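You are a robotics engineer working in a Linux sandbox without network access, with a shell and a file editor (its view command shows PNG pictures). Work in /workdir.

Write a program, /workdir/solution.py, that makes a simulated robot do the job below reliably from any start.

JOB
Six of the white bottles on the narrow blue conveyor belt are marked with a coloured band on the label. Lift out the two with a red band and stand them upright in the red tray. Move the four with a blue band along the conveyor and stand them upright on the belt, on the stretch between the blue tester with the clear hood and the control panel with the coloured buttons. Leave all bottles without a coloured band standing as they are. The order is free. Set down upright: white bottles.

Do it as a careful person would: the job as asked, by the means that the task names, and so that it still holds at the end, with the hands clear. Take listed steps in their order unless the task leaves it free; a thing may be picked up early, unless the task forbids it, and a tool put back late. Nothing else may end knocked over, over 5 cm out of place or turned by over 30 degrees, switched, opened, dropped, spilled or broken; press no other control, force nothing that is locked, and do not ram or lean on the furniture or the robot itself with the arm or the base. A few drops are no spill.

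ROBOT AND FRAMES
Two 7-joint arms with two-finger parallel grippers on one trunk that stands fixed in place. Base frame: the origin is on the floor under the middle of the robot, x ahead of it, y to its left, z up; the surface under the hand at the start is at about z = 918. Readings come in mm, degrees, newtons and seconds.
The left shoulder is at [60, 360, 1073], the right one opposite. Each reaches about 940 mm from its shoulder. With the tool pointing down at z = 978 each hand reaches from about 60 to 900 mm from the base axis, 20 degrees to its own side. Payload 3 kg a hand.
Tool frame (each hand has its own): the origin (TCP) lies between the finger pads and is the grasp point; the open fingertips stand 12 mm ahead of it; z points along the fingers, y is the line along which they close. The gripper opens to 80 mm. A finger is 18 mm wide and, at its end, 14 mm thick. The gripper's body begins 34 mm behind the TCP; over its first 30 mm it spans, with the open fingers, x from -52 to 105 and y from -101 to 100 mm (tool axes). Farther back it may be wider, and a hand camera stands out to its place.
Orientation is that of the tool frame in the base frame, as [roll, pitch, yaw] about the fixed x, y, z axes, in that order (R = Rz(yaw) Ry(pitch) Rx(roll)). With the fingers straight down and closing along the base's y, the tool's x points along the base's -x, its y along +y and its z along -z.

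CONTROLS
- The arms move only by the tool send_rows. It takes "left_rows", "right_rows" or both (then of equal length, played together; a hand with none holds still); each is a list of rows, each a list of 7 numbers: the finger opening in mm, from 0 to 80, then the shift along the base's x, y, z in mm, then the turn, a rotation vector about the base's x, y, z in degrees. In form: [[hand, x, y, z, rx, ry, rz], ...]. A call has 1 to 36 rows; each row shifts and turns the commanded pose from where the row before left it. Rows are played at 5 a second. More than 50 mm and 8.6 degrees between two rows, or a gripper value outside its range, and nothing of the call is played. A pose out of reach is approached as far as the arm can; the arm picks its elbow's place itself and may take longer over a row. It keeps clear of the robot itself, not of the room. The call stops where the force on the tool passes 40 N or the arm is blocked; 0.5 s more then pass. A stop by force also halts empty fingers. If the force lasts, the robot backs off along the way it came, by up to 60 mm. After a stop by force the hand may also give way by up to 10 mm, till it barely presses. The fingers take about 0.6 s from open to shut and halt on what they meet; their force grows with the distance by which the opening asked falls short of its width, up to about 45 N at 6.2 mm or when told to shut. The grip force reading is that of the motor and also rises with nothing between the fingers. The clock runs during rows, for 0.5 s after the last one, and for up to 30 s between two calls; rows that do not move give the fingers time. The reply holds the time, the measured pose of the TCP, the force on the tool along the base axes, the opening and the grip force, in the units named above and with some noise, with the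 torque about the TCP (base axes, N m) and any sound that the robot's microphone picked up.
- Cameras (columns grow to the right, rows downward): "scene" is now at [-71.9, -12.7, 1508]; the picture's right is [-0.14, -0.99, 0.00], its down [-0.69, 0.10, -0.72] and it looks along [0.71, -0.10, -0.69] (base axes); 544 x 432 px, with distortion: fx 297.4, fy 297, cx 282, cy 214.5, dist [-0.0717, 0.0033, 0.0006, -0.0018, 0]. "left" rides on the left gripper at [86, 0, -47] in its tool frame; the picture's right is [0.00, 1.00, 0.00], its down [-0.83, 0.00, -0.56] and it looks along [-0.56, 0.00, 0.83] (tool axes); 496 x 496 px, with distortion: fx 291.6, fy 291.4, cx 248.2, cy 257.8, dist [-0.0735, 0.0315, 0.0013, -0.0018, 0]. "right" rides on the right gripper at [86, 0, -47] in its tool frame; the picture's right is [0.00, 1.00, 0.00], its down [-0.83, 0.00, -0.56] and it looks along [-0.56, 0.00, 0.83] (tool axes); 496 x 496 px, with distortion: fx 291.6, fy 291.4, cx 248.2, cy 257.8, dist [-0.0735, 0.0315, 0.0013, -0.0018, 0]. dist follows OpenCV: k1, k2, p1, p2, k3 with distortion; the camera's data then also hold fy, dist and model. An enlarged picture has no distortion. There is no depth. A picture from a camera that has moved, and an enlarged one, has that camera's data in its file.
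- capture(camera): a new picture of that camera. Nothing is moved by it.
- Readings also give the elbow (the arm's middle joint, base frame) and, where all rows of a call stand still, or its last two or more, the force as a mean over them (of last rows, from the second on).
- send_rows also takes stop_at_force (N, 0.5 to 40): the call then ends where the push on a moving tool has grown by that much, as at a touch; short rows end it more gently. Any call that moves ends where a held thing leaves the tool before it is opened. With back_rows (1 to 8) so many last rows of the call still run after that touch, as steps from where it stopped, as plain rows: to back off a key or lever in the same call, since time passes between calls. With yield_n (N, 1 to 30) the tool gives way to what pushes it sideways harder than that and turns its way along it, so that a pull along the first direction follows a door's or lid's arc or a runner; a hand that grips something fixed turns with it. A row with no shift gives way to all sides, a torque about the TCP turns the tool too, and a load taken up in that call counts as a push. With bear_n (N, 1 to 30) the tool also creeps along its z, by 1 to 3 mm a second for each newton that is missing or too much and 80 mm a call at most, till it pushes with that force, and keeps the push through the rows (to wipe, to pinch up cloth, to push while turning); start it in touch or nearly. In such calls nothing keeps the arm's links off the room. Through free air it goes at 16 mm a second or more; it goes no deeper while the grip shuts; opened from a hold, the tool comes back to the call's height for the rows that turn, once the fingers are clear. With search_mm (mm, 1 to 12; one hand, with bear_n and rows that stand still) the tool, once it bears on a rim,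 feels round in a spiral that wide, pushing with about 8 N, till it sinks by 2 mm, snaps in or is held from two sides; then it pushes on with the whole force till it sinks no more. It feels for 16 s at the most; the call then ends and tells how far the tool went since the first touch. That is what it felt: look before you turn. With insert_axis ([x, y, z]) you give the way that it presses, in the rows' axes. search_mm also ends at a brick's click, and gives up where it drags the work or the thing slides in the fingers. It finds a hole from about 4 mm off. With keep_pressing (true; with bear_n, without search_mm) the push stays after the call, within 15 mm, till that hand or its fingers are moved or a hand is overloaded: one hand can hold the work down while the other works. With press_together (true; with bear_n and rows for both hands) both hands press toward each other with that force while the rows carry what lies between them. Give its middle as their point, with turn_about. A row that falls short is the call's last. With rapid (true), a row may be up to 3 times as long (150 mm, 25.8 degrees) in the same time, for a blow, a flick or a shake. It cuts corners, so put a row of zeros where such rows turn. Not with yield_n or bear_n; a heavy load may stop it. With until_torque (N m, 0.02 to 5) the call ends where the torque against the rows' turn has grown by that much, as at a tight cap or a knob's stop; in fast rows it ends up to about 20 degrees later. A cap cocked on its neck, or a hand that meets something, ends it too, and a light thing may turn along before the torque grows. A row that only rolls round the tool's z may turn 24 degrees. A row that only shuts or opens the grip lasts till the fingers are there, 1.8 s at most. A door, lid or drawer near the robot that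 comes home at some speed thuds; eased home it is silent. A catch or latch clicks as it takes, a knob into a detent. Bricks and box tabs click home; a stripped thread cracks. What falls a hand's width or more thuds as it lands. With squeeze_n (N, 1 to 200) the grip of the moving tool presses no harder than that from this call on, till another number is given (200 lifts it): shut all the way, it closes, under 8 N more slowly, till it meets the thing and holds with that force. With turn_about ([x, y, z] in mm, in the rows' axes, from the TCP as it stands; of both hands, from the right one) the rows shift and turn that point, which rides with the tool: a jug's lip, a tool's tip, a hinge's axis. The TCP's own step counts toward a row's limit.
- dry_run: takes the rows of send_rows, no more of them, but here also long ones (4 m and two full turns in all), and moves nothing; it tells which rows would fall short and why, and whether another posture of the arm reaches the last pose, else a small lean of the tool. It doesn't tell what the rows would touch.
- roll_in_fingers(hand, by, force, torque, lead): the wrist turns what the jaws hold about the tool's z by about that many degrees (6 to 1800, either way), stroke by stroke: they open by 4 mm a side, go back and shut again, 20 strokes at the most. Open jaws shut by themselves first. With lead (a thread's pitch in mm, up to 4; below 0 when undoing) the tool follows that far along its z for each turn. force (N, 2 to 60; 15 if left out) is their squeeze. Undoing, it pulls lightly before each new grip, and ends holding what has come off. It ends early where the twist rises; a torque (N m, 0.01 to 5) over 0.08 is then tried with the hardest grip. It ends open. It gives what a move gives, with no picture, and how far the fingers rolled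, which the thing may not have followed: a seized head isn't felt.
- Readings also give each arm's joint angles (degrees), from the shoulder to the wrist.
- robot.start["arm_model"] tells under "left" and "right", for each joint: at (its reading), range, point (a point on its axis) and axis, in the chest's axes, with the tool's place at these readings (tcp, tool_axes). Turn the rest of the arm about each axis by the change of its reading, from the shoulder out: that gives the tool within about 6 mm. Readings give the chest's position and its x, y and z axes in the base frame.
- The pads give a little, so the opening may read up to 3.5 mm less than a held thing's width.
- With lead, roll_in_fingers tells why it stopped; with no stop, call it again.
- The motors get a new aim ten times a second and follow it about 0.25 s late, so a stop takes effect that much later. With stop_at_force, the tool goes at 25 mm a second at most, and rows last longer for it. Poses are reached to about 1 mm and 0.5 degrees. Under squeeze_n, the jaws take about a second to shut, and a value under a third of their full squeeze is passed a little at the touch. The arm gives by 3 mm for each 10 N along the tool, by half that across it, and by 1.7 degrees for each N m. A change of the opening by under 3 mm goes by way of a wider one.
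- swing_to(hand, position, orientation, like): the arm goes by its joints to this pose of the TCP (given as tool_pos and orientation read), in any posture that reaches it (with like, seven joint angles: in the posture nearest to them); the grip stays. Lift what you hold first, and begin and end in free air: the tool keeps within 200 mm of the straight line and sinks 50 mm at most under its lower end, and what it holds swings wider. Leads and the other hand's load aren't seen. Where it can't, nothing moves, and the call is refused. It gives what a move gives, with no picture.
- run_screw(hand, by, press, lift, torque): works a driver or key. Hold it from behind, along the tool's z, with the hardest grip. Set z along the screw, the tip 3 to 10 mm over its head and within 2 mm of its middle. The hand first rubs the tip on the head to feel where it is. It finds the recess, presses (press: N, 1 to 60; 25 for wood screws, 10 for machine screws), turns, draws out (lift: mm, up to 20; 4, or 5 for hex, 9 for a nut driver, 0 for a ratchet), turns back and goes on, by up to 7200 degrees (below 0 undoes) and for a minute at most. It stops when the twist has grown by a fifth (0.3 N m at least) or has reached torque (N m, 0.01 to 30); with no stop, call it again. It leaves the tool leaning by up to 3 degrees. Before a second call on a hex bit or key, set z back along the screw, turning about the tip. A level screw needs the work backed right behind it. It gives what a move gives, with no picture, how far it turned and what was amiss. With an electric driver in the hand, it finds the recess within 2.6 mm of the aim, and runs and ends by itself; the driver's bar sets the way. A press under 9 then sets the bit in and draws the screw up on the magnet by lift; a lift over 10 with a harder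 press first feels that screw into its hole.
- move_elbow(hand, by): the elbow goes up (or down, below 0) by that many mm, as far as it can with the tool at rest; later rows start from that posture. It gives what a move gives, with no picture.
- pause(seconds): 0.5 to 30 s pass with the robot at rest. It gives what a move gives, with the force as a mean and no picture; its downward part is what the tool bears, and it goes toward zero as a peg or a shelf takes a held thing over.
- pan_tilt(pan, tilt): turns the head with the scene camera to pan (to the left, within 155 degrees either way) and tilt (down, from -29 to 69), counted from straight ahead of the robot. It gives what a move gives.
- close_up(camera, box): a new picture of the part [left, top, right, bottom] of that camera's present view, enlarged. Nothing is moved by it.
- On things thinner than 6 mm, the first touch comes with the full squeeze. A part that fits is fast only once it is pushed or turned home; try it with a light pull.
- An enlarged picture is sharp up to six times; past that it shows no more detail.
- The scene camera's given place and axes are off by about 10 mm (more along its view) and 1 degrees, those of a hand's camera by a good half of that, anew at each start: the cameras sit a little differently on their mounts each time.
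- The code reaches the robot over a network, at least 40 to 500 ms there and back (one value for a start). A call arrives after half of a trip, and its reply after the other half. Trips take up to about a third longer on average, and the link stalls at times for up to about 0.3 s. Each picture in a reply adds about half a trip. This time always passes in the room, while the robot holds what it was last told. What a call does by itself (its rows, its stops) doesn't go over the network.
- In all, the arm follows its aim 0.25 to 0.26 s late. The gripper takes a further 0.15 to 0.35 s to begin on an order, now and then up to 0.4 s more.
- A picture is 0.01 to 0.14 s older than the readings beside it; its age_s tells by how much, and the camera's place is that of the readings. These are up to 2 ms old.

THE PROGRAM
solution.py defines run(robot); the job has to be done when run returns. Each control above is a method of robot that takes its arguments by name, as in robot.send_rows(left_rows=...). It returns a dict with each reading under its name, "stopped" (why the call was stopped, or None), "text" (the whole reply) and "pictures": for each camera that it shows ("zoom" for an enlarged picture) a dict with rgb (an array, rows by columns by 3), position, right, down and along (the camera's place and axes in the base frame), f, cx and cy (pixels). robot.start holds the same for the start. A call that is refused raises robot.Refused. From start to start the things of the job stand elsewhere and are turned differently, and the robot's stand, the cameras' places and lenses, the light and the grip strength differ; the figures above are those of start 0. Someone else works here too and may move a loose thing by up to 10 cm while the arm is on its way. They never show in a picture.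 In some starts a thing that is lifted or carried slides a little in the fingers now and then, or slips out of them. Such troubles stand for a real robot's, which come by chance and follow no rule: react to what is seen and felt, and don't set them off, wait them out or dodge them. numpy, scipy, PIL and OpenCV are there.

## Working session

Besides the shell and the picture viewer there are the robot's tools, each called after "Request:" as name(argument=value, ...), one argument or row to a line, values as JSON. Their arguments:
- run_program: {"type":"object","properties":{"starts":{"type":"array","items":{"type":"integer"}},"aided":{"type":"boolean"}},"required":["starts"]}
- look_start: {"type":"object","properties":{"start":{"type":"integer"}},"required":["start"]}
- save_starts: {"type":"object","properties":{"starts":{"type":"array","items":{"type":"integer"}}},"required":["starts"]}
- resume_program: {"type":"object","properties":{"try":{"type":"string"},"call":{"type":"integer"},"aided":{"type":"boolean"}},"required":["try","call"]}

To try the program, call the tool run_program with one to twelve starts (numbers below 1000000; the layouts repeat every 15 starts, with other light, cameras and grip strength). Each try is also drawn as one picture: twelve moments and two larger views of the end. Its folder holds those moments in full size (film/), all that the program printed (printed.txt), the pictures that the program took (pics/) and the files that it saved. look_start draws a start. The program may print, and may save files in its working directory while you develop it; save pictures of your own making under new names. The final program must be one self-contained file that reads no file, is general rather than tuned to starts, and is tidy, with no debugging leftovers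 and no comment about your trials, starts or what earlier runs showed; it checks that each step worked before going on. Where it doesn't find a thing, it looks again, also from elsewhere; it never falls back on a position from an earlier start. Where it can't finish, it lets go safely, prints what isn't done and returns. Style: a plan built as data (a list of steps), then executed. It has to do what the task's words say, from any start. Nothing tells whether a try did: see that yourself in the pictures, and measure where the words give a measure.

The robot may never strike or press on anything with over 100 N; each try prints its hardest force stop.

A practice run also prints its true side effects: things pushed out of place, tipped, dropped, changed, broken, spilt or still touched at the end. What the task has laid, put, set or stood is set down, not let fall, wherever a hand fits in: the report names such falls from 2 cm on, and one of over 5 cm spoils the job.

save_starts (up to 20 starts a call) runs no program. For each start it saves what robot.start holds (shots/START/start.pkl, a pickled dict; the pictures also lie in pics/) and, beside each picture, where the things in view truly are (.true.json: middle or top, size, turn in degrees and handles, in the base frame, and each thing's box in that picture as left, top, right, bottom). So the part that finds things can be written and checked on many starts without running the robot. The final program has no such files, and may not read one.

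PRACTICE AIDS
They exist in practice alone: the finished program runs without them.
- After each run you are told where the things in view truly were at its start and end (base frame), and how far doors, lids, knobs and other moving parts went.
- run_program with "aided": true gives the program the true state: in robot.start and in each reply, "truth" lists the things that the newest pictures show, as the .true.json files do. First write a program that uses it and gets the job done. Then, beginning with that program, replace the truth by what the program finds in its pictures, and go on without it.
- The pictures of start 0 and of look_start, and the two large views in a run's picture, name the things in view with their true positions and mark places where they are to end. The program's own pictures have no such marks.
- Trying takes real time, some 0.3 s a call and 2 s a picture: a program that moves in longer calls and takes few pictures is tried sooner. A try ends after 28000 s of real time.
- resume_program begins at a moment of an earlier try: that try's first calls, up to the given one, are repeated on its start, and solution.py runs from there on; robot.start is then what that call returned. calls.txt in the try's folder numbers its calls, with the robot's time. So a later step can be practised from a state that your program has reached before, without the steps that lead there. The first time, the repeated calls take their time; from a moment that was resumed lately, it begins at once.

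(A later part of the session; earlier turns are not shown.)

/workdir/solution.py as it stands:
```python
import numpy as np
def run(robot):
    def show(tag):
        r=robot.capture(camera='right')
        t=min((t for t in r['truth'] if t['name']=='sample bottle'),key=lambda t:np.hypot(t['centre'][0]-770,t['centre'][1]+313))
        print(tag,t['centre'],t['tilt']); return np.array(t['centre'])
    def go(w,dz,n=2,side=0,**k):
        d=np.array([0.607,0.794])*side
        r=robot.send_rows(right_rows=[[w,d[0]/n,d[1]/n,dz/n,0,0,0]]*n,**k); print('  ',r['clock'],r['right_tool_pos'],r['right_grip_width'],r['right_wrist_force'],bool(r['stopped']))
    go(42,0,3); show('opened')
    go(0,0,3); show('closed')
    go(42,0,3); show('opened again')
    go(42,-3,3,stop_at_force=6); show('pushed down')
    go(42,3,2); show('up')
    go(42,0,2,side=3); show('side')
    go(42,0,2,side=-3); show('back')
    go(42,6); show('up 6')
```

```bash
cd /workdir; cat src/p4_paths.py src/p5_arm.py
```

```text
# ---------------------------------------------------------------- the hand and its paths

SHOULDERS = {"left": np.array([60.0, 360.0, 1073.0]), "right": np.array([60.0, -360.0, 1073.0])}
INWARD = {"left": -1, "right": 1}    # the wrist can turn much farther this way than the other
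UPPER_ARM, FOREARM = 327.0, 393.0
WRIST_REACH = (265.0, 702.0)         # from the shoulder to the wrist, with the elbow clear of its two ends
GRIP_H, HOVER, CLEARANCE = 89.0, 42.0, 12.0
WIDE, AJAR = 80.0, 42.0              # finger openings for looking and for going round a cap
CAMERA, CAMERA_SLANT = np.array([86.0, 0.0, -47.0]), 34.0
PAD_MIDDLE = np.array([0.0, 5.8, 4.0])    # from the middle of a pad's face
HAND_BOXES = [((-32, -103, -100), (32, 103, -34)), ((-52, -25, -100), (-32, 25, -34)),
              ((64, -20, -85), (106, 20, -34)), ((-55, -55, -170), (55, 55, -100))]
MARGINS = ((3.0, 1e4), (6.0, 6.0), (10.0, 1.5), (16.0, 0.4))     # (gap, cost of having less than that)
YAWS = np.arange(-127.5, 128, 7.5)
LEANS = (0, 8, 15, 21, 27)
EASY = 9.0                           # a carry that costs less than this is better than changing hands
RAISING_LEAN, RAISING_H = -40.0, 92.0     # the grip from which a lying bottle can be swung upright


class Pose(namedtuple("Pose", "position yaw lean roll", defaults=[0.0])):
    """Fingers down, then leaned about their closing line toward the heading `yaw`, away from the camera.

    `roll` tips the closing line itself. The fields may be arrays, for many poses at once.
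    """

    @property
    def turn(self):
        angles = np.stack(np.broadcast_arrays(self.yaw, 180.0 - np.asarray(self.lean), self.roll), -1)
        return Rotation.from_euler("ZYX", angles, degrees=True)

    def raised(self, by):
        return self._replace(position=self.position + UP * by)


Carry = namedtuple("Carry", "cost hand lean places yaws")
Grip = namedtuple("Grip", "cost hand pose width raises")


def wrist_yaw(hand, position, yaw):
    """The same heading, counted the way round that the wrist can turn."""
    ahead = heading(position - SHOULDERS[hand])
    return ahead + INWARD[hand] * ((INWARD[hand] * (yaw - ahead) + 135) % 360 - 135)


def pose_of(hand, position, turn):
    axes = -turn.as_matrix()
    lean, roll = np.degrees([np.arcsin(axes[2, 0]), np.arctan2(axes[2, 1], axes[2, 2])])
    return Pose(position, wrist_yaw(hand, position, heading(axes[:, 0])), lean, roll)


def finger_boxes(opening):
    return [((-10, side * opening / 2, front), (10, side * (opening / 2 + thick), back))
            for side in (-1, 1) for thick, front, back in ((15, 12, -10), (21, -10, -22), (27, -22, -34))]


def box_points(low, high, spacing):
    points = grid(*[np.linspace(a, b, int(np.ceil(abs(b - a) / spacing)) + 1) for a, b in zip(low, high)]).reshape(-1, 3)
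    return points[(np.isclose(points, low) | np.isclose(points, high)).any(1)]


@lru_cache
def hand_points(opening):
    return np.vstack([box_points(*box, 15) for box in HAND_BOXES] + [box_points(*box, 8) for box in finger_boxes(opening)])


def reach_cost(hand, poses):
    """Small within easy reach, more with the hand in line with the forearm, huge beyond the arm's range."""
    pointing = poses.turn.as_matrix()[..., 2]
    outward = poses.position - 207 * pointing - SHOULDERS[hand]
    wrist = outward - 88 * normed(outward - (outward * pointing).sum(-1, keepdims=True) * pointing)
    length, (near, far) = np.linalg.norm(wrist, axis=-1), WRIST_REACH
    sag = np.arccos(np.clip((FOREARM ** 2 + length ** 2 - UPPER_ARM ** 2) / (2 * FOREARM * length), -1, 1))
    slope = np.arcsin(wrist[..., 2] / length) - sag - np.radians(12)
    forearm = at_height(unit(heading(wrist)) * np.cos(slope)[..., None], np.sin(slope))
    bend = np.degrees(np.arccos(np.clip((forearm * pointing).sum(-1), -1, 1)))
    twist = INWARD[hand] * (poses.yaw - heading(outward))
    beyond = (length < near) | (length > far) | (twist < -102) | (twist > 190) | (INWARD[hand] * poses.position[..., 1] > 330)
    return ramp(length, near + 70, near) + ramp(length, far - 25, far) + 4 * ramp(bend, 35, 15) + 1e4 * beyond


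class Room:
    """Tells how tight poses of the hand are among the mapped obstacles."""

    def __init__(self, world, skip=None):
        self.rasters = [(world.heights(gap, gap, skip), cost) for gap, cost in MARGINS]

    def cost(self, poses, body):
        """`body` are points in the tool's frame."""
        offsets = body.astype(np.float32) @ np.swapaxes(poses.turn.as_matrix(), -1, -2).astype(np.float32)
        points = poses.position[..., None, :].astype(np.float32) + offsets
        x, y = (np.clip(points[..., k] - np.float32(AREA_MIN[k] - 0.5), 0, AREA_SIZE[k] - 1).astype(np.int32) for k in (0, 1))
        flat = x * AREA_SIZE[1] + y
        return sum(cost * (raster.take(flat) > points[..., 2]).any(-1) for raster, cost in self.rasters)

    def way_cost(self, hand, way, body):
        poses = between(way)
        costs = np.minimum(self.cost(poses, body), 300) + np.minimum(reach_cost(hand, poses), 30) + 0.1
        return costs.sum()


def resample(points, spacing):
    run = np.r_[0, np.cumsum(np.linalg.norm(np.diff(points, axis=0), axis=1) + 1e-9)]
    even = np.linspace(0, run[-1], int(run[-1] / spacing) + 2)
    return np.stack([np.interp(even, run, column) for column in points.T], -1)


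def between(way, spacing=12.0, lever=130.0):
    """Closely spaced poses along a list of poses. A turn counts as the way of a point at `lever`."""
    per_degree = np.radians(lever)
    points = resample(np.array([[*pose.position, *np.multiply(pose[1:], per_degree)] for pose in way]), spacing)
    return Pose(points[:, :3], *points[:, 3:].T / per_degree)


def low_route(world, bottle, start, goal):
    """Places of the grip on a way that keeps a bottle just above the bench and wide of other things."""
    step = 5
    places = area_grid(step)
    rise = np.maximum(cells(world.heights(BODY_R + 4, skip=bottle), places) - BELT_Z, 0)
    gap = world.clearance(places, BELT_Z, bottle) - BODY_R
    toll = 1 + 0.25 * rise + 4.0 * (gap < 8) + 2.0 * (gap < 18) + 1.0 * (gap < 38)
    toll += 4.0 * (1 - ramp(world.clearance(places, BELT_Z + SHOULDER_H - 8, bottle), 40, 125))
    number = np.arange(toll.size).reshape(toll.shape)
    inner = number[2:-2, 2:-2].ravel()
    moves = ((1, 0), (0, 1), (1, 1), (1, -1), (2, 1), (2, -1), (1, 2), (1, -2))
    ends = [inner + dx * toll.shape[1] + dy for dx, dy in moves]
    costs = [np.hypot(*move) * (toll.flat[inner] + toll.flat[end]) for move, end in zip(moves, ends)]
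    graph = sparse.csr_matrix((np.concatenate(costs), (np.tile(inner, len(moves)), np.concatenate(ends))), (toll.size,) * 2)
    _, before = dijkstra(graph, directed=False, indices=cells(number, goal, step), return_predecessors=True)
    nodes = [cells(number, start, step)]
    while before[nodes[-1]] >= 0:
        nodes.append(before[nodes[-1]])
    way = resample(np.vstack([start, places.reshape(-1, 2)[nodes[1:-1]], goal]), 2.0)
    way[1:-1] = ndimage.gaussian_filter1d(way, 4, axis=0, mode="nearest")[1:-1]
    way = resample(way, 8.0)
    tops = np.maximum(cells(world.heights(BODY_R + 2, skip=bottle), way), [world.floor(place) for place in way])
    tops = ndimage.gaussian_filter1d(ndimage.maximum_filter1d(tops, 13, mode="nearest"), 1.5, mode="nearest")
    return at_height(way, tops + CLEARANCE + GRIP_H)


def plan_carry(world, room, hand, lean, places, first_yaw=None, picking=True):
    """The best yaw of the hand at each place of a route. None where the hand can't follow it."""
    def end_cost(xy):
        grips = Pose(at_height(xy, world.floor(xy) + GRIP_H), YAWS, lean)
        return 3 * (room.cost(grips, hand_points(AJAR)) + reach_cost(hand, grips.raised(HOVER))) + np.abs(YAWS) / 200

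    total = end_cost(places[0]) if picking else np.zeros(len(YAWS))
    if first_yaw is not None:
        total = total + 1e4 * (np.abs(YAWS - first_yaw) > 3.8)
    last = end_cost(places[-1])
    if total.min() >= 1e4 or last.min() >= 1e4:
        return None
    options = []
    for place in places:
        shifted = np.stack([np.r_[np.inf, total[:-1]] + 0.08, total, np.r_[total[1:], np.inf] + 0.08])
        options.append(shifted.argmin(0) - 1)
        poses = Pose(place, YAWS, lean)
        total = shifted.min(0) + 0.3 * room.cost(poses, hand_points(2 * CAP_R)) + 0.1 * reach_cost(hand, poses)
    total = total + last
    if total.min() >= 1e3:
        return None
    choice = [total.argmin()]
    for option in options[::-1]:
        choice.append(choice[-1] + option[choice[-1]])
    return Carry(total.min() + (lean / 9) ** 2, hand, lean, np.vstack([places[0], places]), YAWS[choice[::-1]])


def poses_of(carry):
    yaws = ndimage.gaussian_filter1d(carry.yaws, 1.0, mode="nearest")
    yaws[[0, -1]] = carry.yaws[[0, -1]]
    return [Pose(place, yaw, carry.lean) for place, yaw in zip(carry.places, yaws)]


def best_carry(world, bottle, goal, ruled_out):
    places, room = low_route(world, bottle, bottle.xy, goal), Room(world, bottle)
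    carries = [plan_carry(world, room, hand, lean, places)
               for hand in SHOULDERS for lean in LEANS if (hand, lean) not in ruled_out]
    return min(filter(None, carries), key=lambda carry: carry.cost, default=None)


def free_way(world, hand, start, goal, opening):
    """Poses for the empty hand: straight if there is room, else drawn up and back on the way."""
    room = Room(world)

    def aside(pose, z, back):
        position = pose.position.copy()
        position[2] = max(position[2], z)
        if world.belt and back is not None:
            position[:2] -= unit(world.belt.angle) * max(world.belt.to_local(position)[0] + back, 0)
        return pose._replace(position=position)

    ways = [[aside(start, z, back), aside(goal, z, back), goal] for z in (1050, 1095, 1135) for back in (None, 40, 130)]
    return min(ways, key=lambda way: room.way_cost(hand, [start, *way], hand_points(opening)))


def viewpoint(world, hand, aim, swing, span):
    """A pose from which the hand's camera sees a place; `swing` turns it off the arm's own heading."""
    room = Room(world)
    for more, turned in ((0, swing), (50, swing), (50, swing / 2), (120, swing / 2), (0, 90 * INWARD[hand]), (220, 0), (350, 0)):
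        for lean in (0, 10, 20, -15):
            pose = Pose(at_height(aim, BELT_Z + 70), heading(aim - SHOULDERS[hand][:2]) + turned, lean)
            sight = pose._replace(lean=lean + CAMERA_SLANT - 4).turn.apply(UP)
            pose.position[:] -= (span + more) * sight + pose.turn.apply(CAMERA)
            pose.position[2] = np.clip(pose.position[2], 1095, 1260)
            tight = room.cost(pose, hand_points(WIDE)) + reach_cost(hand, pose)
            if tight < 0.9 and distance(pose.position, SHOULDERS[hand]) > 260 and pose.position[0] > 220:
                return pose
    raise Trouble("no place to look from")


def spare_places(world, bottle, near, hands, room_wanted, reach=(350, 720)):
    """Clear places on the bench within `reach` of the shoulders of these hands; roomy ones close to `near` first."""
    places = area_grid(10).reshape(-1, 2)
    across, gap = world.belt.to_local(places)[:, 0], world.clearance(places, BELT_Z, bottle)
    barred = (across > -95) | (across < -420) | (np.abs(places[:, 1]) > 330) | (gap < BODY_R + 12)
    barred |= (np.abs(world.tray.to_local(places)) < TRAY_HALF).all(1)
    price = distance(places, near) + 1e5 * barred + 8 * np.maximum(room_wanted - gap, 0) + 3 * np.maximum(420 - places[:, 0], 0)
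    for hand in hands:
        span = distance(places, SHOULDERS[hand])
        price += 10 * np.maximum(np.maximum(span - reach[1], reach[0] - span), 0)
    return places[price.argsort()[:300]]


def body_points(pose, width, foot, axis):
    """Points of a hand and of the core of the bottle in it, in the tool's frame."""
    side = normed(np.cross(axis, pose.turn.apply(UP) + [0.3, 0.2, 0]))
    ring = (BODY_R - 4.5) * unit(np.arange(0, 360, 45)) @ [side, np.cross(axis, side)]
    points = foot + np.linspace(0, SHOULDER_H, 6)[:, None, None] * axis + ring
    return np.vstack([hand_points(width), pose.turn.inv().apply(points.reshape(-1, 3) - pose.position)])


def standing_ways(world, hand, start, bottle, foot, axis, goal):
    """Ways that bring a held bottle, however it hangs, upright over its goal or a nearer place; the best first."""
    room, body = Room(world, bottle), body_points(start, 2 * CAP_R, foot, axis)
    spots = spare_places(world, bottle, foot, [hand], 80)[::3]
    price = distance(spots, foot) / 20 + np.arange(len(spots)) / 25
    if goal is not None:
        spots, price = np.vstack([goal, spots]), np.r_[distance(goal, foot) / 20 - 4, price]
    feet = at_height(spots, [world.floor(spot) for spot in spots])
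    righting = Rotation.align_vectors([UP], [axis])[0]
    upright, ways = pose_of(hand, start.position, righting * start.turn), []
    for twist in range(-90, 91, 30):
        grip = (Rotation.from_euler("z", twist, degrees=True) * righting).apply(start.position - foot)
        ends = upright._replace(position=feet + grip, yaw=upright.yaw + twist)
        costs = price + abs(twist) / 30 + room.cost(ends, hand_points(AJAR)) + 3 * reach_cost(hand, ends.raised(HOVER))
        for k in {0, costs.argmin()}:
            end = ends._replace(position=ends.position[k]).raised(CLEARANCE)
            for lift in (0, 38, 100):
                z = max(end.position[2] + lift, start.position[2] + CLEARANCE)
                lifted, above = (pose.raised(z - pose.position[2]) for pose in (start, end))
                for middle in (lifted._replace(position=above.position), above._replace(position=lifted.position)):
                    way = [lifted, middle, above, end]
                    ways.append((costs[k] + lift / 5 + room.way_cost(hand, way, body) / 3, way, spots[k]))
    return [(way, spot) for cost, way, spot in sorted(ways, key=lambda option: option[0]) if cost < 500]


def lying_grips(world, fallen):
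    """The grips that there is room for on a lying bottle, the best first."""
    room, grips = Room(world, fallen), []
    holds = [(height, lean, back) for height in (48, 30, 60, RAISING_H) for lean in (0, -15, 15, -28) for back in (0, 180)]
    for hand in SHOULDERS:
        for height, lean, back in [(RAISING_H, RAISING_LEAN, 0), *holds]:
            position = fallen.point(height) + 2 * UP
            pose = Pose(position, wrist_yaw(hand, position, heading(fallen.axis) + back), lean)
            width, raises = 2 * (CAP_R if height > SHOULDER_H else BODY_R), lean == RAISING_LEAN
            cost = room.cost(pose, hand_points(width + 14)) + 3 * reach_cost(hand, pose.raised(60))
            cost += distance(position, SHOULDERS[hand]) / 300 + (0 if raises else 8 + abs(lean) / 15 + abs(height - 48) / 30)
            if cost < 1e3:
                grips.append(Grip(cost, hand, pose, width, raises))
    return sorted(grips, key=lambda grip: grip.cost)


def righting_way(world, fallen, grip):
    """From a grip on a lying bottle to a clear place, where it ends upright or, at least, handier to grip."""
    room, hand, start = Room(world, fallen), grip.hand, grip.pose
    spot = spare_places(world, fallen, start.position, [hand], 150, (470, 560))[0]
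    body = body_points(start, grip.width, fallen.foot, fallen.axis)
    pitch = np.degrees(np.arcsin(fallen.axis[2])) * np.cos(np.radians(start.yaw - heading(fallen.axis)))
    ways = []
    for lift in (CLEARANCE, 50, 115):
        for twist in (0, 45, -45, 90):
            direction = heading(spot - SHOULDERS[hand][:2]) + INWARD[hand] * twist
            yaw = wrist_yaw(hand, at_height(spot, 0.0), start.yaw + direction - heading(fallen.axis))
            lifted = start.raised(lift)
            arrived = lifted._replace(position=at_height(spot, lifted.position[2]))
            laid = Pose(at_height(spot, BENCH_Z + BODY_R + 2 + CLEARANCE), yaw, start.lean - pitch)
            way = [lifted, arrived, laid._replace(position=arrived.position), laid]
            if grip.raises:
                way[-1:] = [Pose(at_height(spot, BENCH_Z + CLEARANCE + RAISING_H * up + BODY_R * flat), yaw, laid.lean + angle)
                            for angle in range(15, 91, 15) for flat, up in [unit(angle)]]
            ways.append((room.way_cost(hand, way, body) + lift / 10, way))
    cost, way = min(ways, key=lambda pair: pair[0])
    return way if cost < 300 else None


# ---------------------------------------------------------------- the arms

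PARKED_JOINTS = [-34, -42, 0, 135, 0, 87, -34]


class Arm:
    def __init__(self, robot, hand):
        self.robot, self.hand = robot, hand
        self.mount = np.zeros(6)
        self.opening = WIDE
        self.load, self.load_width = None, 0.0
        self.hang = None             # the load's foot and axis in the tool's frame
        self.parked = False
        self.note(robot.start)

    def note(self, reply):
        position = np.array(reply[self.hand + "_tool_pos"], float)
        self.turn = Rotation.from_euler("xyz", reply[self.hand + "_orientation"], degrees=True)
        self.pose = pose_of(self.hand, position, self.turn)
        self.width = reply[self.hand + "_grip_width"]
        self.askew = abs(reply[self.hand + "_joint angles"][2])

    def rows(self, poses):
        """Rows from the present pose through these poses."""
        shifts = np.diff(np.vstack([self.pose.position, poses.position]), axis=0)
        turns = Rotation.concatenate([self.turn, poses.turn])
        twists = (turns[1:] * turns[:-1].inv()).as_rotvec(degrees=True)
        return [[self.opening, *shift.tolist(), *twist.tolist()] for shift, twist in zip(shifts, twists)]

    def send(self, rows, **options):
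        """Plays rows. Gives the reason if they were stopped."""
        for first in range(0, len(rows), 36):
            reply = self.robot.send_rows(**{self.hand + "_rows": rows[first:first + 36]}, **options)
            self.note(reply)
            if reply["stopped"]:
                return reply["stopped"]
        return None

    def glide(self, way, speed, **options):
        """Goes through poses with a gentle start and end. Gives the reason if it was stopped."""
        self.parked = False
        fine = between([self.pose, *way], 0.5, max(130, 1.6 * speed))
        last = len(fine.yaw) - 1
        count = int(np.ceil(last * 0.5 / (0.2 * speed))) + (2 if speed > 30 else 0)
        pace = np.minimum(np.minimum(np.arange(count), np.arange(count)[::-1]) + 1, 3 if speed > 30 else 1)
        stops = np.rint(np.cumsum(pace) / pace.sum() * last).astype(int)
        return self.send(self.rows(Pose(*(values[stops] for values in fine))), **options)

    def move(self, way, speed, within=8.0, **options):
        """Like glide, but it has to get there."""
        stopped = self.glide(way, speed, **options)
        if stopped:
            raise Trouble(f"{self.hand} arm {stopped}")
        if np.linalg.norm(self.pose.position - way[-1].position) > within:
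            raise Trouble(f"{self.hand} arm fell short")

    def straighten(self, pose):
        """Over many moves the elbow wanders sideways; this brings it back. For the parked arm only."""
        self.note(self.robot.swing_to(hand=self.hand, position=pose.position.tolist(), like=PARKED_JOINTS,
                                      orientation=pose.turn.as_euler("xyz", degrees=True).tolist()))

    def fingers(self, opening):
        self.opening = opening
        self.send([[opening, 0, 0, 0, 0, 0, 0]] * 3)

    def grasp(self, load, width):
        self.load, self.load_width = load, width
        self.fingers(0.0)
        if not self.holds():
            raise Trouble("the fingers missed the bottle")

    def holds(self):
        return self.load is not None and 2 * CAP_R - 5 < self.width < self.load_width + 4

    def can_follow(self, way):
        poses = between([self.pose, *way], 1.0)
        some = np.linspace(0, len(poses.yaw) - 1, 25).astype(int)[1:]
        rows = self.rows(Pose(*(values[some] for values in poses)))
        return "would fall short" not in self.robot.dry_run(**{self.hand + "_rows": rows})["text"]

    def in_base(self, points):
        return self.pose.position + self.turn.apply(points)

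    def pads(self):
        return self.in_base([PAD_MIDDLE * [1, side, 1] + [0, side * self.width / 2, 0] for side in (-1, 1)])

    def look(self):
        hiding = [self.in_base(box_points(np.array(low) + [-2, 0, 0], np.array(high) + [2, 0, 0], 99))
                  for low, high in finger_boxes(self.width - 3)]
        view = View(self.robot.capture(camera=self.hand)["pictures"][self.hand], self.mount, hiding)
        if not self.load:
            find_caps(view)
        return view

    def hanging(self):
        """Foot and axis of the held bottle."""
        return self.in_base(self.hang[0]), self.turn.apply(self.hang[1])

    def note_hang(self, foot, axis):
        self.hang = self.turn.inv().apply([foot - self.pose.position, axis])

    def load_has_slid(self):
        """Looks at the bottle that hangs by its cap and notes how it hangs now, if that has changed."""
        foot, axis, shares = find_hanging(self.look(), self.load.band, self.pose.position, self.pose.yaw, self.hanging())
        slid = shares.mean() > 0.6 and shares.min() > 0.25 and np.linalg.norm(foot - self.hanging()[0]) > 8
        if slid:
            self.note_hang(foot, axis)
        return slid
```

```bash
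cd /workdir; cat src/p6_job.py
```

```text
# ---------------------------------------------------------------- the job

Step = namedtuple("Step", "action subject")
TRIES = 3
LEG = 18         # poses of a carry between two looks


class Job:
    def __init__(self, robot):
        self.robot = robot
        self.arms = {hand: Arm(robot, hand) for hand in SHOULDERS}
        self.world = World()
        self.scene_mount = np.zeros(6)
        self.scene_view = None
        self.surveyed = False
        self.confirmed = set()
        self.setbacks = Counter()
        self.last_place = None

    # ---- getting about

    def travel(self, arm, goal, opening):
        for other in self.arms.values():
            if other is not arm or arm.askew > 35:
                self.park(other)
        way = free_way(self.world, arm.hand, arm.pose, goal, max(opening, arm.opening))
        arm.opening = opening
        arm.move(way, 170)

    def park(self, arm):
        if not arm.parked:
            goal = Pose(np.array([330, -540 * INWARD[arm.hand], 1220.0]), 0.0, 0.0)
            arm.move(free_way(self.world, arm.hand, arm.pose, goal, arm.opening), 200, within=40)
            if arm.askew > 10:
                arm.straighten(goal)
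            arm.parked = True

    def park_both(self):
        for arm in sorted(self.arms.values(), key=lambda arm: arm.pose.position[2]):
            self.park(arm)

    # ---- looking

    def from_head(self, around=None, half=0.0):
        """A picture of the scene camera: all of it, or enlarged around a place."""
        hiding = [arm.in_base(box_points(*box, 999)) for arm in self.arms.values()
                  for box in HAND_BOXES + finger_boxes(arm.width) + [((-90, -90, -300), (90, 90, -110))]]
        hiding += [arm.pose.position + box_points((-22, -22, -GRIP_H - 12), (22, 22, 10), 999)
                   for arm in self.arms.values() if arm.load]
        if around is None:
            self.scene_view = View(self.robot.capture(camera="scene")["pictures"]["scene"], self.scene_mount, hiding)
            return self.scene_view
        whole, middle = self.scene_view, at_height(around, BELT_Z + 45)
        size = np.minimum(2 * half * whole.scale(middle) / whole.size[0], 1) * whole.size
        corner = np.clip(whole.project(middle) - size / 2, 0, whole.size - size)
        box = [int(v) for v in (*corner, *(corner + size))]
        view = View(self.robot.close_up(camera="scene", box=box)["pictures"]["zoom"], self.scene_mount, hiding)
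        find_caps(view)
        return view

    def from_hand(self, aim, swing, span, arm=None):
        arm = arm or min(self.arms.values(), key=lambda arm: distance(aim, SHOULDERS[arm.hand]) + 60 * arm.parked)
        self.travel(arm, viewpoint(self.world, arm.hand, aim[:2], swing, span), WIDE)
        return arm.look()

    def look_at(self, aim, swing=0.0, span=230.0):
        view = self.from_hand(aim, swing, span)
        self.world.absorb(view)
        return view

    def overview(self):
        """With the arms aside, the head finds the belt and, roughly, the bottles on it."""
        self.park_both()
        for pan, tilt in ((0, 44), (0, 32), (-15, 40), (15, 40)):
            self.robot.pan_tilt(pan=pan, tilt=tilt)
            rough = World()
            if rough.find_belt([self.from_head()]):
                views = [self.from_head(rough.belt.to_base([-50, y]), 270) for y in (330, -80)]
                for view in views:
                    rough.absorb(view, slack=6)
                if rough.marked():
                    return rough, views
        raise Trouble("found no belt with banded bottles")

    def calibrate(self, arm, aim):
        """Pictures of a place from several sides, from which the hand's camera is corrected."""
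        views = []
        for swing, span in ((-40, 220), (0, 290), (40, 220), (0, 190), (20, 330), (-20, 260)):
            views.append(self.from_hand(aim, swing, span, arm))
            if len(views) == 1:
                pads = arm.pads()
            if len(views) >= 4 and calibrate_hand(views, pads):
                return views
        raise Trouble(f"could not calibrate the {arm.hand} camera")

    def survey(self, _):
        """Calibrates the cameras and maps the bench."""
        rough, head_views = self.overview()
        world = self.world = World()
        world.belt, views = rough.belt, []
        for hand, arm in self.arms.items():
            nearest = sorted(rough.marked(), key=lambda b: distance(b.xy, SHOULDERS[hand]))[:4]
            views += self.calibrate(arm, np.mean([b.xy for b in nearest], axis=0))
        world.find_belt(views)
        for view in views:
            world.absorb(view)
        known = [at_height(b.xy, world.floor(b.xy) + CAP_H) for b in world.bottles if b.error < 4]
        if not calibrate_scene(head_views, np.array(known)):
            raise Trouble("could not calibrate the scene camera")
        for view in head_views:
            world.absorb(view, slack=6)
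        self.find_stretch(views[-4:])
        self.find_tray()
        self.surveyed = True

    def find_stretch(self, views):
        """Finds the tester, then the control panel to the right of it."""
        world = self.world
        aims = [0, -200, 200, -400]
        while not world.find_tester(views):
            if not aims:
                raise Trouble("found no tester")
            views = [self.look_at(world.belt.to_base([40, aims.pop(0)]), span=320)]
        for count, (y, swing) in enumerate(((-290, 0), (-420, -35), (-550, -35), (-350, -60))):
            views = [*views, self.look_at(world.belt.to_base([-50, world.tester_y + y]), swing, 300)]
            if count and world.find_panel([views[-1], views[-2], self.scene_view]):
                tester, panel = world.belt.to_base([[0, world.tester_y], [0, world.panel_y]])
                world.find_belt(views)
                world.tester_y, world.panel_y = world.belt.to_local([tester, panel])[:, 1]
                return
        raise Trouble("found no control panel")

    def find_tray(self):
        if self.world.find_tray([self.from_head()]):
            return
        self.park_both()
        if self.world.find_tray([self.from_head()]):
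            return
        for y in (-250, 50, 300):
            if self.world.find_tray([self.look_at(np.array([480.0, y]), span=380)]):
                return
        raise Trouble("found no red tray")

    def find_fallen(self, band, around):
        """Looks at a place from two sides and enters a bottle that lies there."""
        views = []
        for swing in (-35, 35, 0):
            views.append(self.from_hand(around, swing, 190))
            lying = len(views) > 1 and find_lying(views, band, self.world.taken(), self.world.floor)
            if lying:
                self.world.fallen.append(Fallen(band, *lying))
                return self.world.fallen[-1]
        return None

    def search(self, band):
        """Looks for a missing bottle, standing or lying: where the last trouble was, then all over the bench."""
        world = self.world
        sweep = [(0, 330), (0, 100), (0, -130), (0, -360), (-230, -300), (-230, -50), (-230, 220), (-420, 150), (-420, -150)]
        aims = [(world.belt.to_base(place), 25 - 50 * (self.setbacks[Step("search", band)] % 2), 290) for place in sweep]
        if self.last_place is not None:
            aims = [(self.last_place, 0, 240), (self.last_place, 40, 320), *aims]
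        for aim, swing, span in aims:
            view = self.from_hand(aim, swing, span)
            hint = find_lying([view], band, world.taken(), world.floor)
            if not (hint and self.find_fallen(band, hint[0] + 48 * hint[1])):
                world.absorb(view)
            if not world.lacks(band):
                return
        raise Trouble(f"a bottle with a {band} band is missing")

    def inspect(self, band):
        """Sees for itself that the bottles with this band stand where they belong."""
        world = self.world
        since = world.looks
        if band == "red":
            self.find_tray()
        self.last_place = np.mean([b.xy for b in world.marked(band)], axis=0)
        for swing in (0, 35, -35):
            self.look_at(self.last_place, swing, 250)
            if sum(b.seen > since and world.is_home(b) for b in world.marked(band)) >= WANTED[band]:
                self.confirmed.add(band)
                return
        world.bottles = [b for b in world.bottles if b.band != band or b.seen > since or not world.is_home(b)]
        raise Trouble(f"the bottles with a {band} band are not all in place")

    # ---- moving a standing bottle

    def free_home(self, bottle):
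        others = self.world.taken(bottle)
        for gap in (56, 46, 40):
            for home in self.world.homes(bottle.band):
                if not others or distance(others, home).min() > gap:
                    return home
        raise Trouble("no free place to set the bottle")

    def choose_carry(self, bottle, ruled_out):
        """Straight to its home if one hand can do that with ease, else to where the other hand takes over."""
        world = self.world
        home = self.free_home(bottle)
        direct = best_carry(world, bottle, home, ruled_out)
        if direct is None or direct.cost > EASY:
            relay = spare_places(world, bottle, (bottle.xy + home) / 2, SHOULDERS, 110)[0]
            first = best_carry(world, bottle, relay, ruled_out) if distance(relay, bottle.xy) > 40 else None
            if first and (direct is None or first.cost + EASY < direct.cost):
                return first, lambda: spare_places(world, bottle, relay, SHOULDERS, 110)[0]
        if direct is None:
            raise Trouble("no way to move the bottle")
        return direct, lambda: self.free_home(bottle)

    def grip_pose(self, xy, yaw, lean):
        return Pose(at_height(xy, self.world.floor(xy) + GRIP_H), yaw, lean)

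    def approach(self, bottle):
        """Brings a hand over a bottle and sees from there that it is the right one, in the right place."""
        world, band, ruled_out = self.world, bottle.band, set()
        for _ in range(8):
            carry, find_goal = self.choose_carry(bottle, ruled_out)
            arm, planned_at = self.arms[carry.hand], bottle.xy
            self.travel(arm, self.grip_pose(bottle.xy, carry.yaws[0], carry.lean).raised(HOVER), AJAR)
            route = carry.places[:, :2]
            world.absorb(self.from_head(route.mean(0), max(np.ptp(route, axis=0).max() / 2 + 90, 270)), slack=6)
            world.absorb(arm.look())
            unseen = bottle.seen != world.looks
            if bottle not in world.bottles or bottle.band != band or unseen and ruled_out:
                world.forget(bottle)
                raise Trouble("the bottle is not where it was seen")
            if unseen:
                ruled_out.add((carry.hand, carry.lean))
            if unseen or distance(bottle.xy, planned_at) > 6:
                continue
            places = low_route(world, bottle, bottle.xy, find_goal())
            checked = plan_carry(world, Room(world, bottle), arm.hand, carry.lean, places, carry.yaws[0])
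            if checked is None:
                continue
            grip, rest = (self.grip_pose(places[k], checked.yaws[k], carry.lean) for k in (0, -1))
            if arm.can_follow([grip, *poses_of(checked), rest, rest.raised(HOVER)]):
                return arm, grip, find_goal
            ruled_out.add((carry.hand, carry.lean))
        raise Trouble("found no grip on the bottle")

    def pick_up(self, arm, bottle, grip, width):
        self.confirmed.clear()
        arm.move([grip.raised(min(26, arm.pose.position[2] - grip.position[2]))], 60)
        arm.move([grip], 25, stop_at_force=5)
        if np.linalg.norm(arm.pose.position - grip.position) > 1.3:
            arm.move([grip], 20, stop_at_force=5)
        arm.grasp(bottle, width)

    def haul(self, arm, way, speed):
        """Moves a held bottle and checks that it is still held."""
        try:
            arm.move(way, speed)
        finally:
            self.last_place = arm.pose.position[:2]
        if not arm.holds():
            raise Trouble("the bottle slipped out")

    def carry(self, arm, find_goal):
        """Takes the held bottle toward its goal in short legs, with a look after each. Ends early if it slides."""
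        world, bottle = self.world, arm.load
        yaw, lean = arm.pose.yaw, arm.pose.lean
        for leg in range(25):
            goal = find_goal()
            if leg and distance(goal, arm.pose.position) < 5:
                return goal
            places = low_route(world, bottle, arm.pose.position[:2], goal)
            carry = plan_carry(world, Room(world, bottle), arm.hand, lean, places, yaw, picking=False)
            if carry is None:
                raise Trouble("the way is blocked")
            way = poses_of(carry)
            legs_left = int(np.ceil(len(way) / LEG))
            count = len(way) // legs_left
            if way[0].position[2] > arm.pose.position[2] + 3:
                self.haul(arm, way[:1], 50)
            self.haul(arm, way[:count], 60)
            bottle.xy, yaw = arm.pose.position[:2], carry.yaws[count - 1]
            if arm.load_has_slid():
                return goal
            world.find_tray([self.from_head()])
            if legs_left == 2:
                world.absorb(self.from_head(goal, 200), slack=6)
        raise Trouble("the goal keeps moving")

    def lower(self, arm, by):
        """Lowers the held bottle till a surface takes it. Tells whether that was about as far down as expected."""
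        rest = arm.pose.raised(-by)
        touched = by > CLEARANCE + 8 and arm.glide([rest.raised(CLEARANCE)], 25, stop_at_force=3)
        touched = touched or arm.glide([rest.raised(-11)], 10, stop_at_force=3)
        if not arm.holds():
            raise Trouble("the bottle slipped out")
        if not touched:
            raise Trouble("the bottle met no surface")
        return arm.pose.position[2] < rest.position[2] + 6

    def let_go(self, arm):
        arm.fingers(arm.load_width + AJAR - 2 * CAP_R)
        arm.load = None
        arm.move([arm.pose.raised(max(BELT_Z + GRIP_H + HOVER - arm.pose.position[2], 10))], 60, within=20)

    def hold_upright(self, arm, goal):
        """Turns and shifts the hand till its bottle hangs upright over the goal or a nearer place. Gives that place."""
        for way, spot in standing_ways(self.world, arm.hand, arm.pose, arm.load, *arm.hanging(), goal)[:30:3]:
            if arm.can_follow(way):
                self.haul(arm, way[:1], 30)
                self.haul(arm, way[1:], 45)
                arm.load_has_slid()
                return spot
        raise Trouble("no room to stand the bottle up")

    def set_down(self, arm, goal):
        """Stands the held bottle at its goal or, if it has slid on the way, nearby. Lets go and sees that it stays."""
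        world, bottle = self.world, arm.load
        for _ in range(5):
            foot, axis = arm.hanging()
            if goal is None or distance(foot, goal) > 8 or distance(axis, UP) > 0.1:
                goal = self.hold_upright(arm, goal)
            elif self.lower(arm, foot[2] - world.floor(foot)):
                break
            elif not arm.load_has_slid():
                goal = None
        else:
            raise Trouble("found no footing for the bottle")
        bottle.xy, bottle.error = arm.hanging()[0][:2], 10.0
        self.let_go(arm)
        looks = world.looks
        if abs(arm.pose.lean) < 35:
            world.absorb(arm.look())
        if bottle.seen <= looks and bottle in world.bottles:
            self.look_at(bottle.xy)
        if bottle.seen <= looks:
            world.forget(bottle)
            raise Trouble("the bottle does not stand where it was set")

    def bring(self, bottle):
        """Moves a bottle to its home, if need be by way of places where it is gripped anew."""
        for _ in range(8):
            if bottle not in self.world.bottles or self.world.is_home(bottle):
                return
            self.last_place = bottle.xy
            arm, grip, find_goal = self.approach(bottle)
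            self.pick_up(arm, bottle, grip, 2 * CAP_R)
            arm.note_hang(at_height(arm.pose.position, self.world.floor(bottle.xy)), UP)
            self.set_down(arm, self.carry(arm, find_goal))
        raise Trouble("the bottle does not get home")

    # ---- standing up a bottle that fell

    def approach_fallen(self, fallen):
        """Brings a hand over a lying bottle and sees from there that it has not rolled away."""
        world = self.world
        for grip in lying_grips(world, fallen)[:10]:
            arm, way = self.arms[grip.hand], righting_way(world, fallen, grip)
            hover = grip.pose.raised(75)
            if way and arm.can_follow([hover, grip.pose, *way]):
                self.travel(arm, hover, grip.width + 14)
                foot, axis, shares = fit_bottle([Likeness(arm.look(), fallen.band)], fallen.foot, fallen.axis,
                                                np.eye(3)[:2], [np.cross(UP, fallen.axis)])
                if shares.mean() < 0.5 or distance(foot + 48 * axis, fallen.point(48)) > 5:
                    world.forget(fallen)
                    raise Trouble("the bottle does not lie where it was seen")
                if arm.can_follow([grip.pose, *way]):
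                    return arm, grip, way
        raise Trouble("no room to grip the lying bottle")

    def stand_up(self, fallen):
        """Swings a lying bottle upright on a clear place; if there is no room for that grip, first lays it there."""
        world = self.world
        self.last_place = fallen.point(48)[:2]
        arm, grip, way = self.approach_fallen(fallen)
        self.pick_up(arm, fallen, grip.pose, grip.width)
        arm.note_hang(fallen.foot, fallen.axis)
        self.haul(arm, way[:1], 50)
        self.haul(arm, way[1:], 70)
        world.forget(fallen)
        if grip.raises:
            arm.load = Bottle(arm.hanging()[0][:2])
            arm.load.votes[fallen.band] = 1.0
            world.bottles.append(arm.load)
            arm.load_has_slid()
            self.set_down(arm, arm.load.xy)
        else:
            self.lower(arm, CLEARANCE)
            self.let_go(arm)

    # ---- the plan

    def free_hand(self, arm):
        """After trouble: what a hand still holds is set down, and the hand is drawn up."""
        load = arm.load
        if arm.holds() and isinstance(load, Bottle):
            arm.load_has_slid()
            attempt("setting down", self.set_down, arm, None)
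        if arm.holds():
            arm.glide([arm.pose.raised(BENCH_Z + 15 - arm.pose.position[2])], 15, stop_at_force=3)
        if arm.load:
            self.world.forget(load)
            self.let_go(arm)
        elif arm.pose.position[2] < BELT_Z + GRIP_H + HOVER - 8:
            arm.glide([arm.pose.raised(BELT_Z + GRIP_H + HOVER - arm.pose.position[2])], 50)

    def make_plan(self):
        """The steps that can be planned from the present map. A step that failed goes last, then is left out."""
        world = self.world
        if self.surveyed:
            waiting = sorted((b for b in world.marked() if not world.is_home(b)), key=lambda b: world.belt.to_local(b.xy).sum())
            stages = [[Step("search", band) for band in WANTED if world.lacks(band)],
                      [*(Step("stand_up", fallen) for fallen in world.fallen), *(Step("bring", bottle) for bottle in waiting)],
                      [Step("inspect", band) for band in WANTED if band not in self.confirmed and self.all_home(band)]]
        else:
            stages = [[Step("survey", None)]]
        plans = [sorted((s for s in steps if self.setbacks[s] < TRIES), key=lambda s: self.setbacks[s]) for steps in stages]
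        return next(filter(None, plans), [])

    def all_home(self, band):
        return sum(map(self.world.is_home, self.world.marked(band))) >= WANTED[band]

    def execute(self, plan):
        """Runs steps till one fails or changes what can be planned."""
        for step in plan:
            if not attempt(step.action, getattr(self, step.action), step.subject):
                for search in (Step("search", band) for band in WANTED if step.action != "search"):
                    self.setbacks[search] = min(self.setbacks[search], TRIES - 1)
                self.setbacks[step] += 1
                for arm in self.arms.values():
                    attempt("letting go", self.free_hand, arm)
                return
            if step.action == "stand_up":
                return

    def work(self):
        for _ in range(40):
            plan = self.make_plan()
            if not plan:
                return
            self.execute(plan)


def attempt(name, action, *arguments):
    """Runs an action and tells whether it worked. If not, it prints why."""
    try:
        action(*arguments)
    except Exception as trouble:
        print(f"{name}: {trouble}")
        return False
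    return True


def run(robot):
    job = Job(robot)
    attempt("planning", job.work)
    attempt("clearing the hands", job.park_both)
    for band, wanted in WANTED.items():
        if band not in job.confirmed:
            placed = sum(map(job.world.is_home, job.world.marked(band))) if job.surveyed else 0
            print(f"not done: {placed} of {wanted} bottles with a {band} band were set in place, and that is not confirmed")
```

```bash
cd /workdir; ls runs; ls runs/*018* | head -30; cat dev/t10.py dev/t6.py dev/t23.py dev/lib.py; cat dev/t15.py
```

```text
002_start1
003_start0
004_start0
006_start0
006_start10
006_start9
007_start0
007_start10
007_start9
008_start0
008_start10
009_start10
010_start10
011_start10
012_start10
013_start45
013_start46
013_start47
013_start48
013_start49
014_start47
014_start50
014_start51
014_start52
015_start45
015_start47
015_start49
015_start52
016_start53
016_start54
016_start55
016_start56
016_start57
016_start58
016_start59
016_start60
017_start61
017_start62
017_start63
017_start64
017_start65
017_start66
017_start67
017_start68
017_start69
017_start70
017_start71
017_start72
018_start73
018_start74
018_start75
018_start76
018_start77
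018_start78
018_start79
018_start80
019_start78
020_start78
runs/018_start73:
calls.txt
film
film.png
full.txt
log.pkl
pics
printed.txt
solution.py
start.pkl
state_137.txt
state_139.txt
state_156.txt
state_159.txt
state_259.txt
state_266.txt

runs/018_start74:
calls.txt
film
film.png
full.txt
log.pkl
pics
printed.txt
solution.py
start.pkl
state_241.txt
state_243.txt
state_271.txt
import sys; sys.path.insert(0,'dev')
from lib import *; import subprocess
L=load_run(sys.argv[1]); fs=[L[int(n)-1]['file']+'.png' for n in sys.argv[4:]]
subprocess.run(['python3','dev/mont.py','dev/a.png',sys.argv[2],sys.argv[3],*fs])
import sys; sys.path.insert(0,'dev')
from lib import *
L=load_run(sys.argv[1]); a,b=int(sys.argv[2]),int(sys.argv[3])
for n,e in enumerate(L[a-1:b],a):
    r=e['reply']
    if e['name']=='send_rows':
        h='left' if 'left_rows' in e['args'] else 'right'
        print(n,h,len(e['args'][h+'_rows']),r['clock'],r[h+'_tool_pos'],r[h+'_grip_width'],'elbow',r[h+'_elbow'],'q',np.round(r[h+'_joint angles']).astype(int).tolist(), 'STOP' if r['stopped'] else '')
    else: print(n,e['name'],(e['file'] or '').split('/')[-1])
# calls with forces and the true pose of the bottle nearest to the moving hand
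import sys; sys.path.insert(0,'dev')
from lib import *
L=load_run(sys.argv[1]); a,b=int(sys.argv[2]),int(sys.argv[3]); h='right'
for n,e in enumerate(L[a-1:b],a):
    r=e['reply']; s=''
    if e['name']=='send_rows':
        h='left' if 'left_rows' in e['args'] else 'right'
        s=f"{h} {len(e['args'][h+'_rows'])} t={r['clock']} {r[h+'_tool_pos']} o={r[h+'_orientation']} w={r[h+'_grip_width']} F={r[h+'_wrist_force']} {'STOP' if r['stopped'] else ''}"
    else: s=e['name']+' '+(e['file'] or '').split('/')[-1]
    if 'truth' in r and e['last'] and e['name']!='dry_run':
        p=np.array(e['last'][h+'_tool_pos']); bs=[t for t in r['truth'] if t['name'] in('sample bottle','reject bottle')]
        if bs and r.get('pictures'):
            t=min(bs,key=lambda t:np.linalg.norm(np.array(t['centre'][:2])-p[:2])); s+=f"   | {t['centre']} tilt {t['tilt']} z {t['foot_top_z']}"
    print(n,s)
import glob, types, sys, json, pickle, numpy as np
np.set_printoptions(suppress=True, precision=2, linewidth=170)
def build():
    src=''.join(open(f).read() for f in sorted(glob.glob('/workdir/src/p*.py')))
    m=types.ModuleType('S'); sys.modules['S']=m; open('/workdir/dev/_built.py','w').write(src)
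    exec(compile(src,'/workdir/dev/_built.py','exec'),m.__dict__); return m
def truth(i):
    seen={}
    for c in ['scene','left','right']:
        for t in json.load(open(f'/workdir/shots/{i%15}/pics/000_{c}.true.json'))['things']:
            p=t.get('centre',t.get('top')); seen[(t['name'],tuple(p))]=t
    X0,Y0,_=[p for (n,p) in seen if n.startswith('belt')][0]
    B=[(p[0],p[1],'red' if n[0]=='r' else 'blue') for (n,p) in seen if n.endswith('bottle') and n[0] in 'rs']
    B+=[(X0+2,Y0+v,None) for v in [417,552]+list(range(642,1200,45))]
    B+=[(X0-720+x,Y0+330+y,None) for x,y in [(554,318),(615,318),(496,321),(616,400),(496,478),(497,401),(554,482),(555,402),(616,481)]]
    tray=[(p[0],p[1],t['yaw']) for (n,p),t in seen.items() if 'tray' in n][0]
    return dict(X0=X0,Y0=Y0,B=B,tray=tray)
def picture(f):
    from PIL import Image
    p=json.load(open(f+'.json')); p['rgb']=np.array(Image.open(f+'.png').convert('RGB')); return p

def load_run(d):
    """log entries with pictures filled in; also the last readings before each call"""
    import os
    log=pickle.load(open(d+'/log.pkl','rb'))
    files=sorted(f[:-4] for f in glob.glob(d+'/pics/*.png') if not os.path.basename(f).startswith('000'))
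    k=0; out=[]; last=None
    for n,a,r in log:
        if 'left_tool_pos' in r: last=r
        f=None
        if r.get('pictures'):
            f=files[k]; k+=1
        out.append(dict(name=n,args=a,reply=r,file=f,last=last))
    return out
def view_of(S,e,mount):
    from PIL import Image
    cam=list(e['reply']['pictures'])[0]
    p=dict(e['reply']['pictures'][cam]); p['rgb']=np.array(Image.open(e['file']+'.png').convert('RGB'))
    class R:
        start=e['last']
        def capture(s,camera): return {'pictures':{camera:p}}
    if cam in('left','right'):
        a=S.Arm(R(),cam); a.mount=mount; v=a.look(); v.arm=a; v.rgb=p['rgb']; return v
    v=S.View(p,mount); v.rgb=p['rgb']; return v

class Replay:
    """plays a run's logged replies back to a program"""
    class Refused(Exception): pass
    def __init__(s,d,upto=10**9):
        s.L=load_run(d); s.n=0; s.upto=min(upto,len(s.L))
        s.start=pickle.load(open(d+'/start.pkl','rb')) if glob.glob(d+'/start.pkl') else pickle.load(open('/workdir/shots/%s/start.pkl'%d.split('start')[1],'rb'))
    def __getattr__(s,name):
        def f(**k):
            from PIL import Image
            if s.n>=s.upto: raise SystemExit
            e=s.L[s.n]; s.n+=1
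            assert e['name']==name,(s.n,e['name'],name)
            r=dict(e['reply'])
            if e['file']:
                c=list(r['pictures'])[0]; r['pictures']={c:dict(r['pictures'][c],rgb=np.array(Image.open(e['file']+'.png').convert('RGB')))}
            return r
        return f
def module_of(d):
    src=open(d+'/solution.py').read().split('# ======== development')[0]
    m=types.ModuleType('S'); sys.modules['S']=m; exec(compile(src,d+'/solution.py','exec'),m.__dict__); return m

def mounts_of(d):
    import ast
    line=[l for l in open(d+('/full.txt' if glob.glob(d+'/full.txt') else '/printed.txt')) if l.startswith('MAP mounts')][0][11:]
    a,b=line.split(']] '); a=ast.literal_eval(a+']]')
    return dict(left=np.array(a[0]),right=np.array(a[1]),scene=np.array(ast.literal_eval(b)))
import sys; sys.path.insert(0,'dev')
from lib import *; S=build(); import cv2
d='runs/'+sys.argv[1]; L=load_run(d); e=L[int(sys.argv[2])-1]; h=e['args']['camera']; v=view_of(S,e,mounts_of(d)[h])
im=v.rgb.copy(); g=np.dstack([(v.gold*255).astype(np.uint8)]*3)
print('tcp',v.arm.pose)
for m in S.gold_spots(v,1008.5):
    m2,fit=S.fit_cap(v,v.gold,v.open_mask(),m); o,_=S.cap_outline(v,m2)
    inside=v.project(m2)+(o-v.project(m2))*np.array([.35,.7])[:,None,None]
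    print(m,m2,'fit %.2f inside %.2f'%(fit,S.pixels(v.gold,inside).mean()),S.has_shoulder(v,m2))
    for p in o: cv2.circle(im,tuple(np.rint(p).astype(int)),1,(0,255,0),-1)
cv2.imwrite('dev/a.png',cv2.resize(np.hstack([im,g]),None,fx=1.6,fy=1.6)[...,::-1])
```

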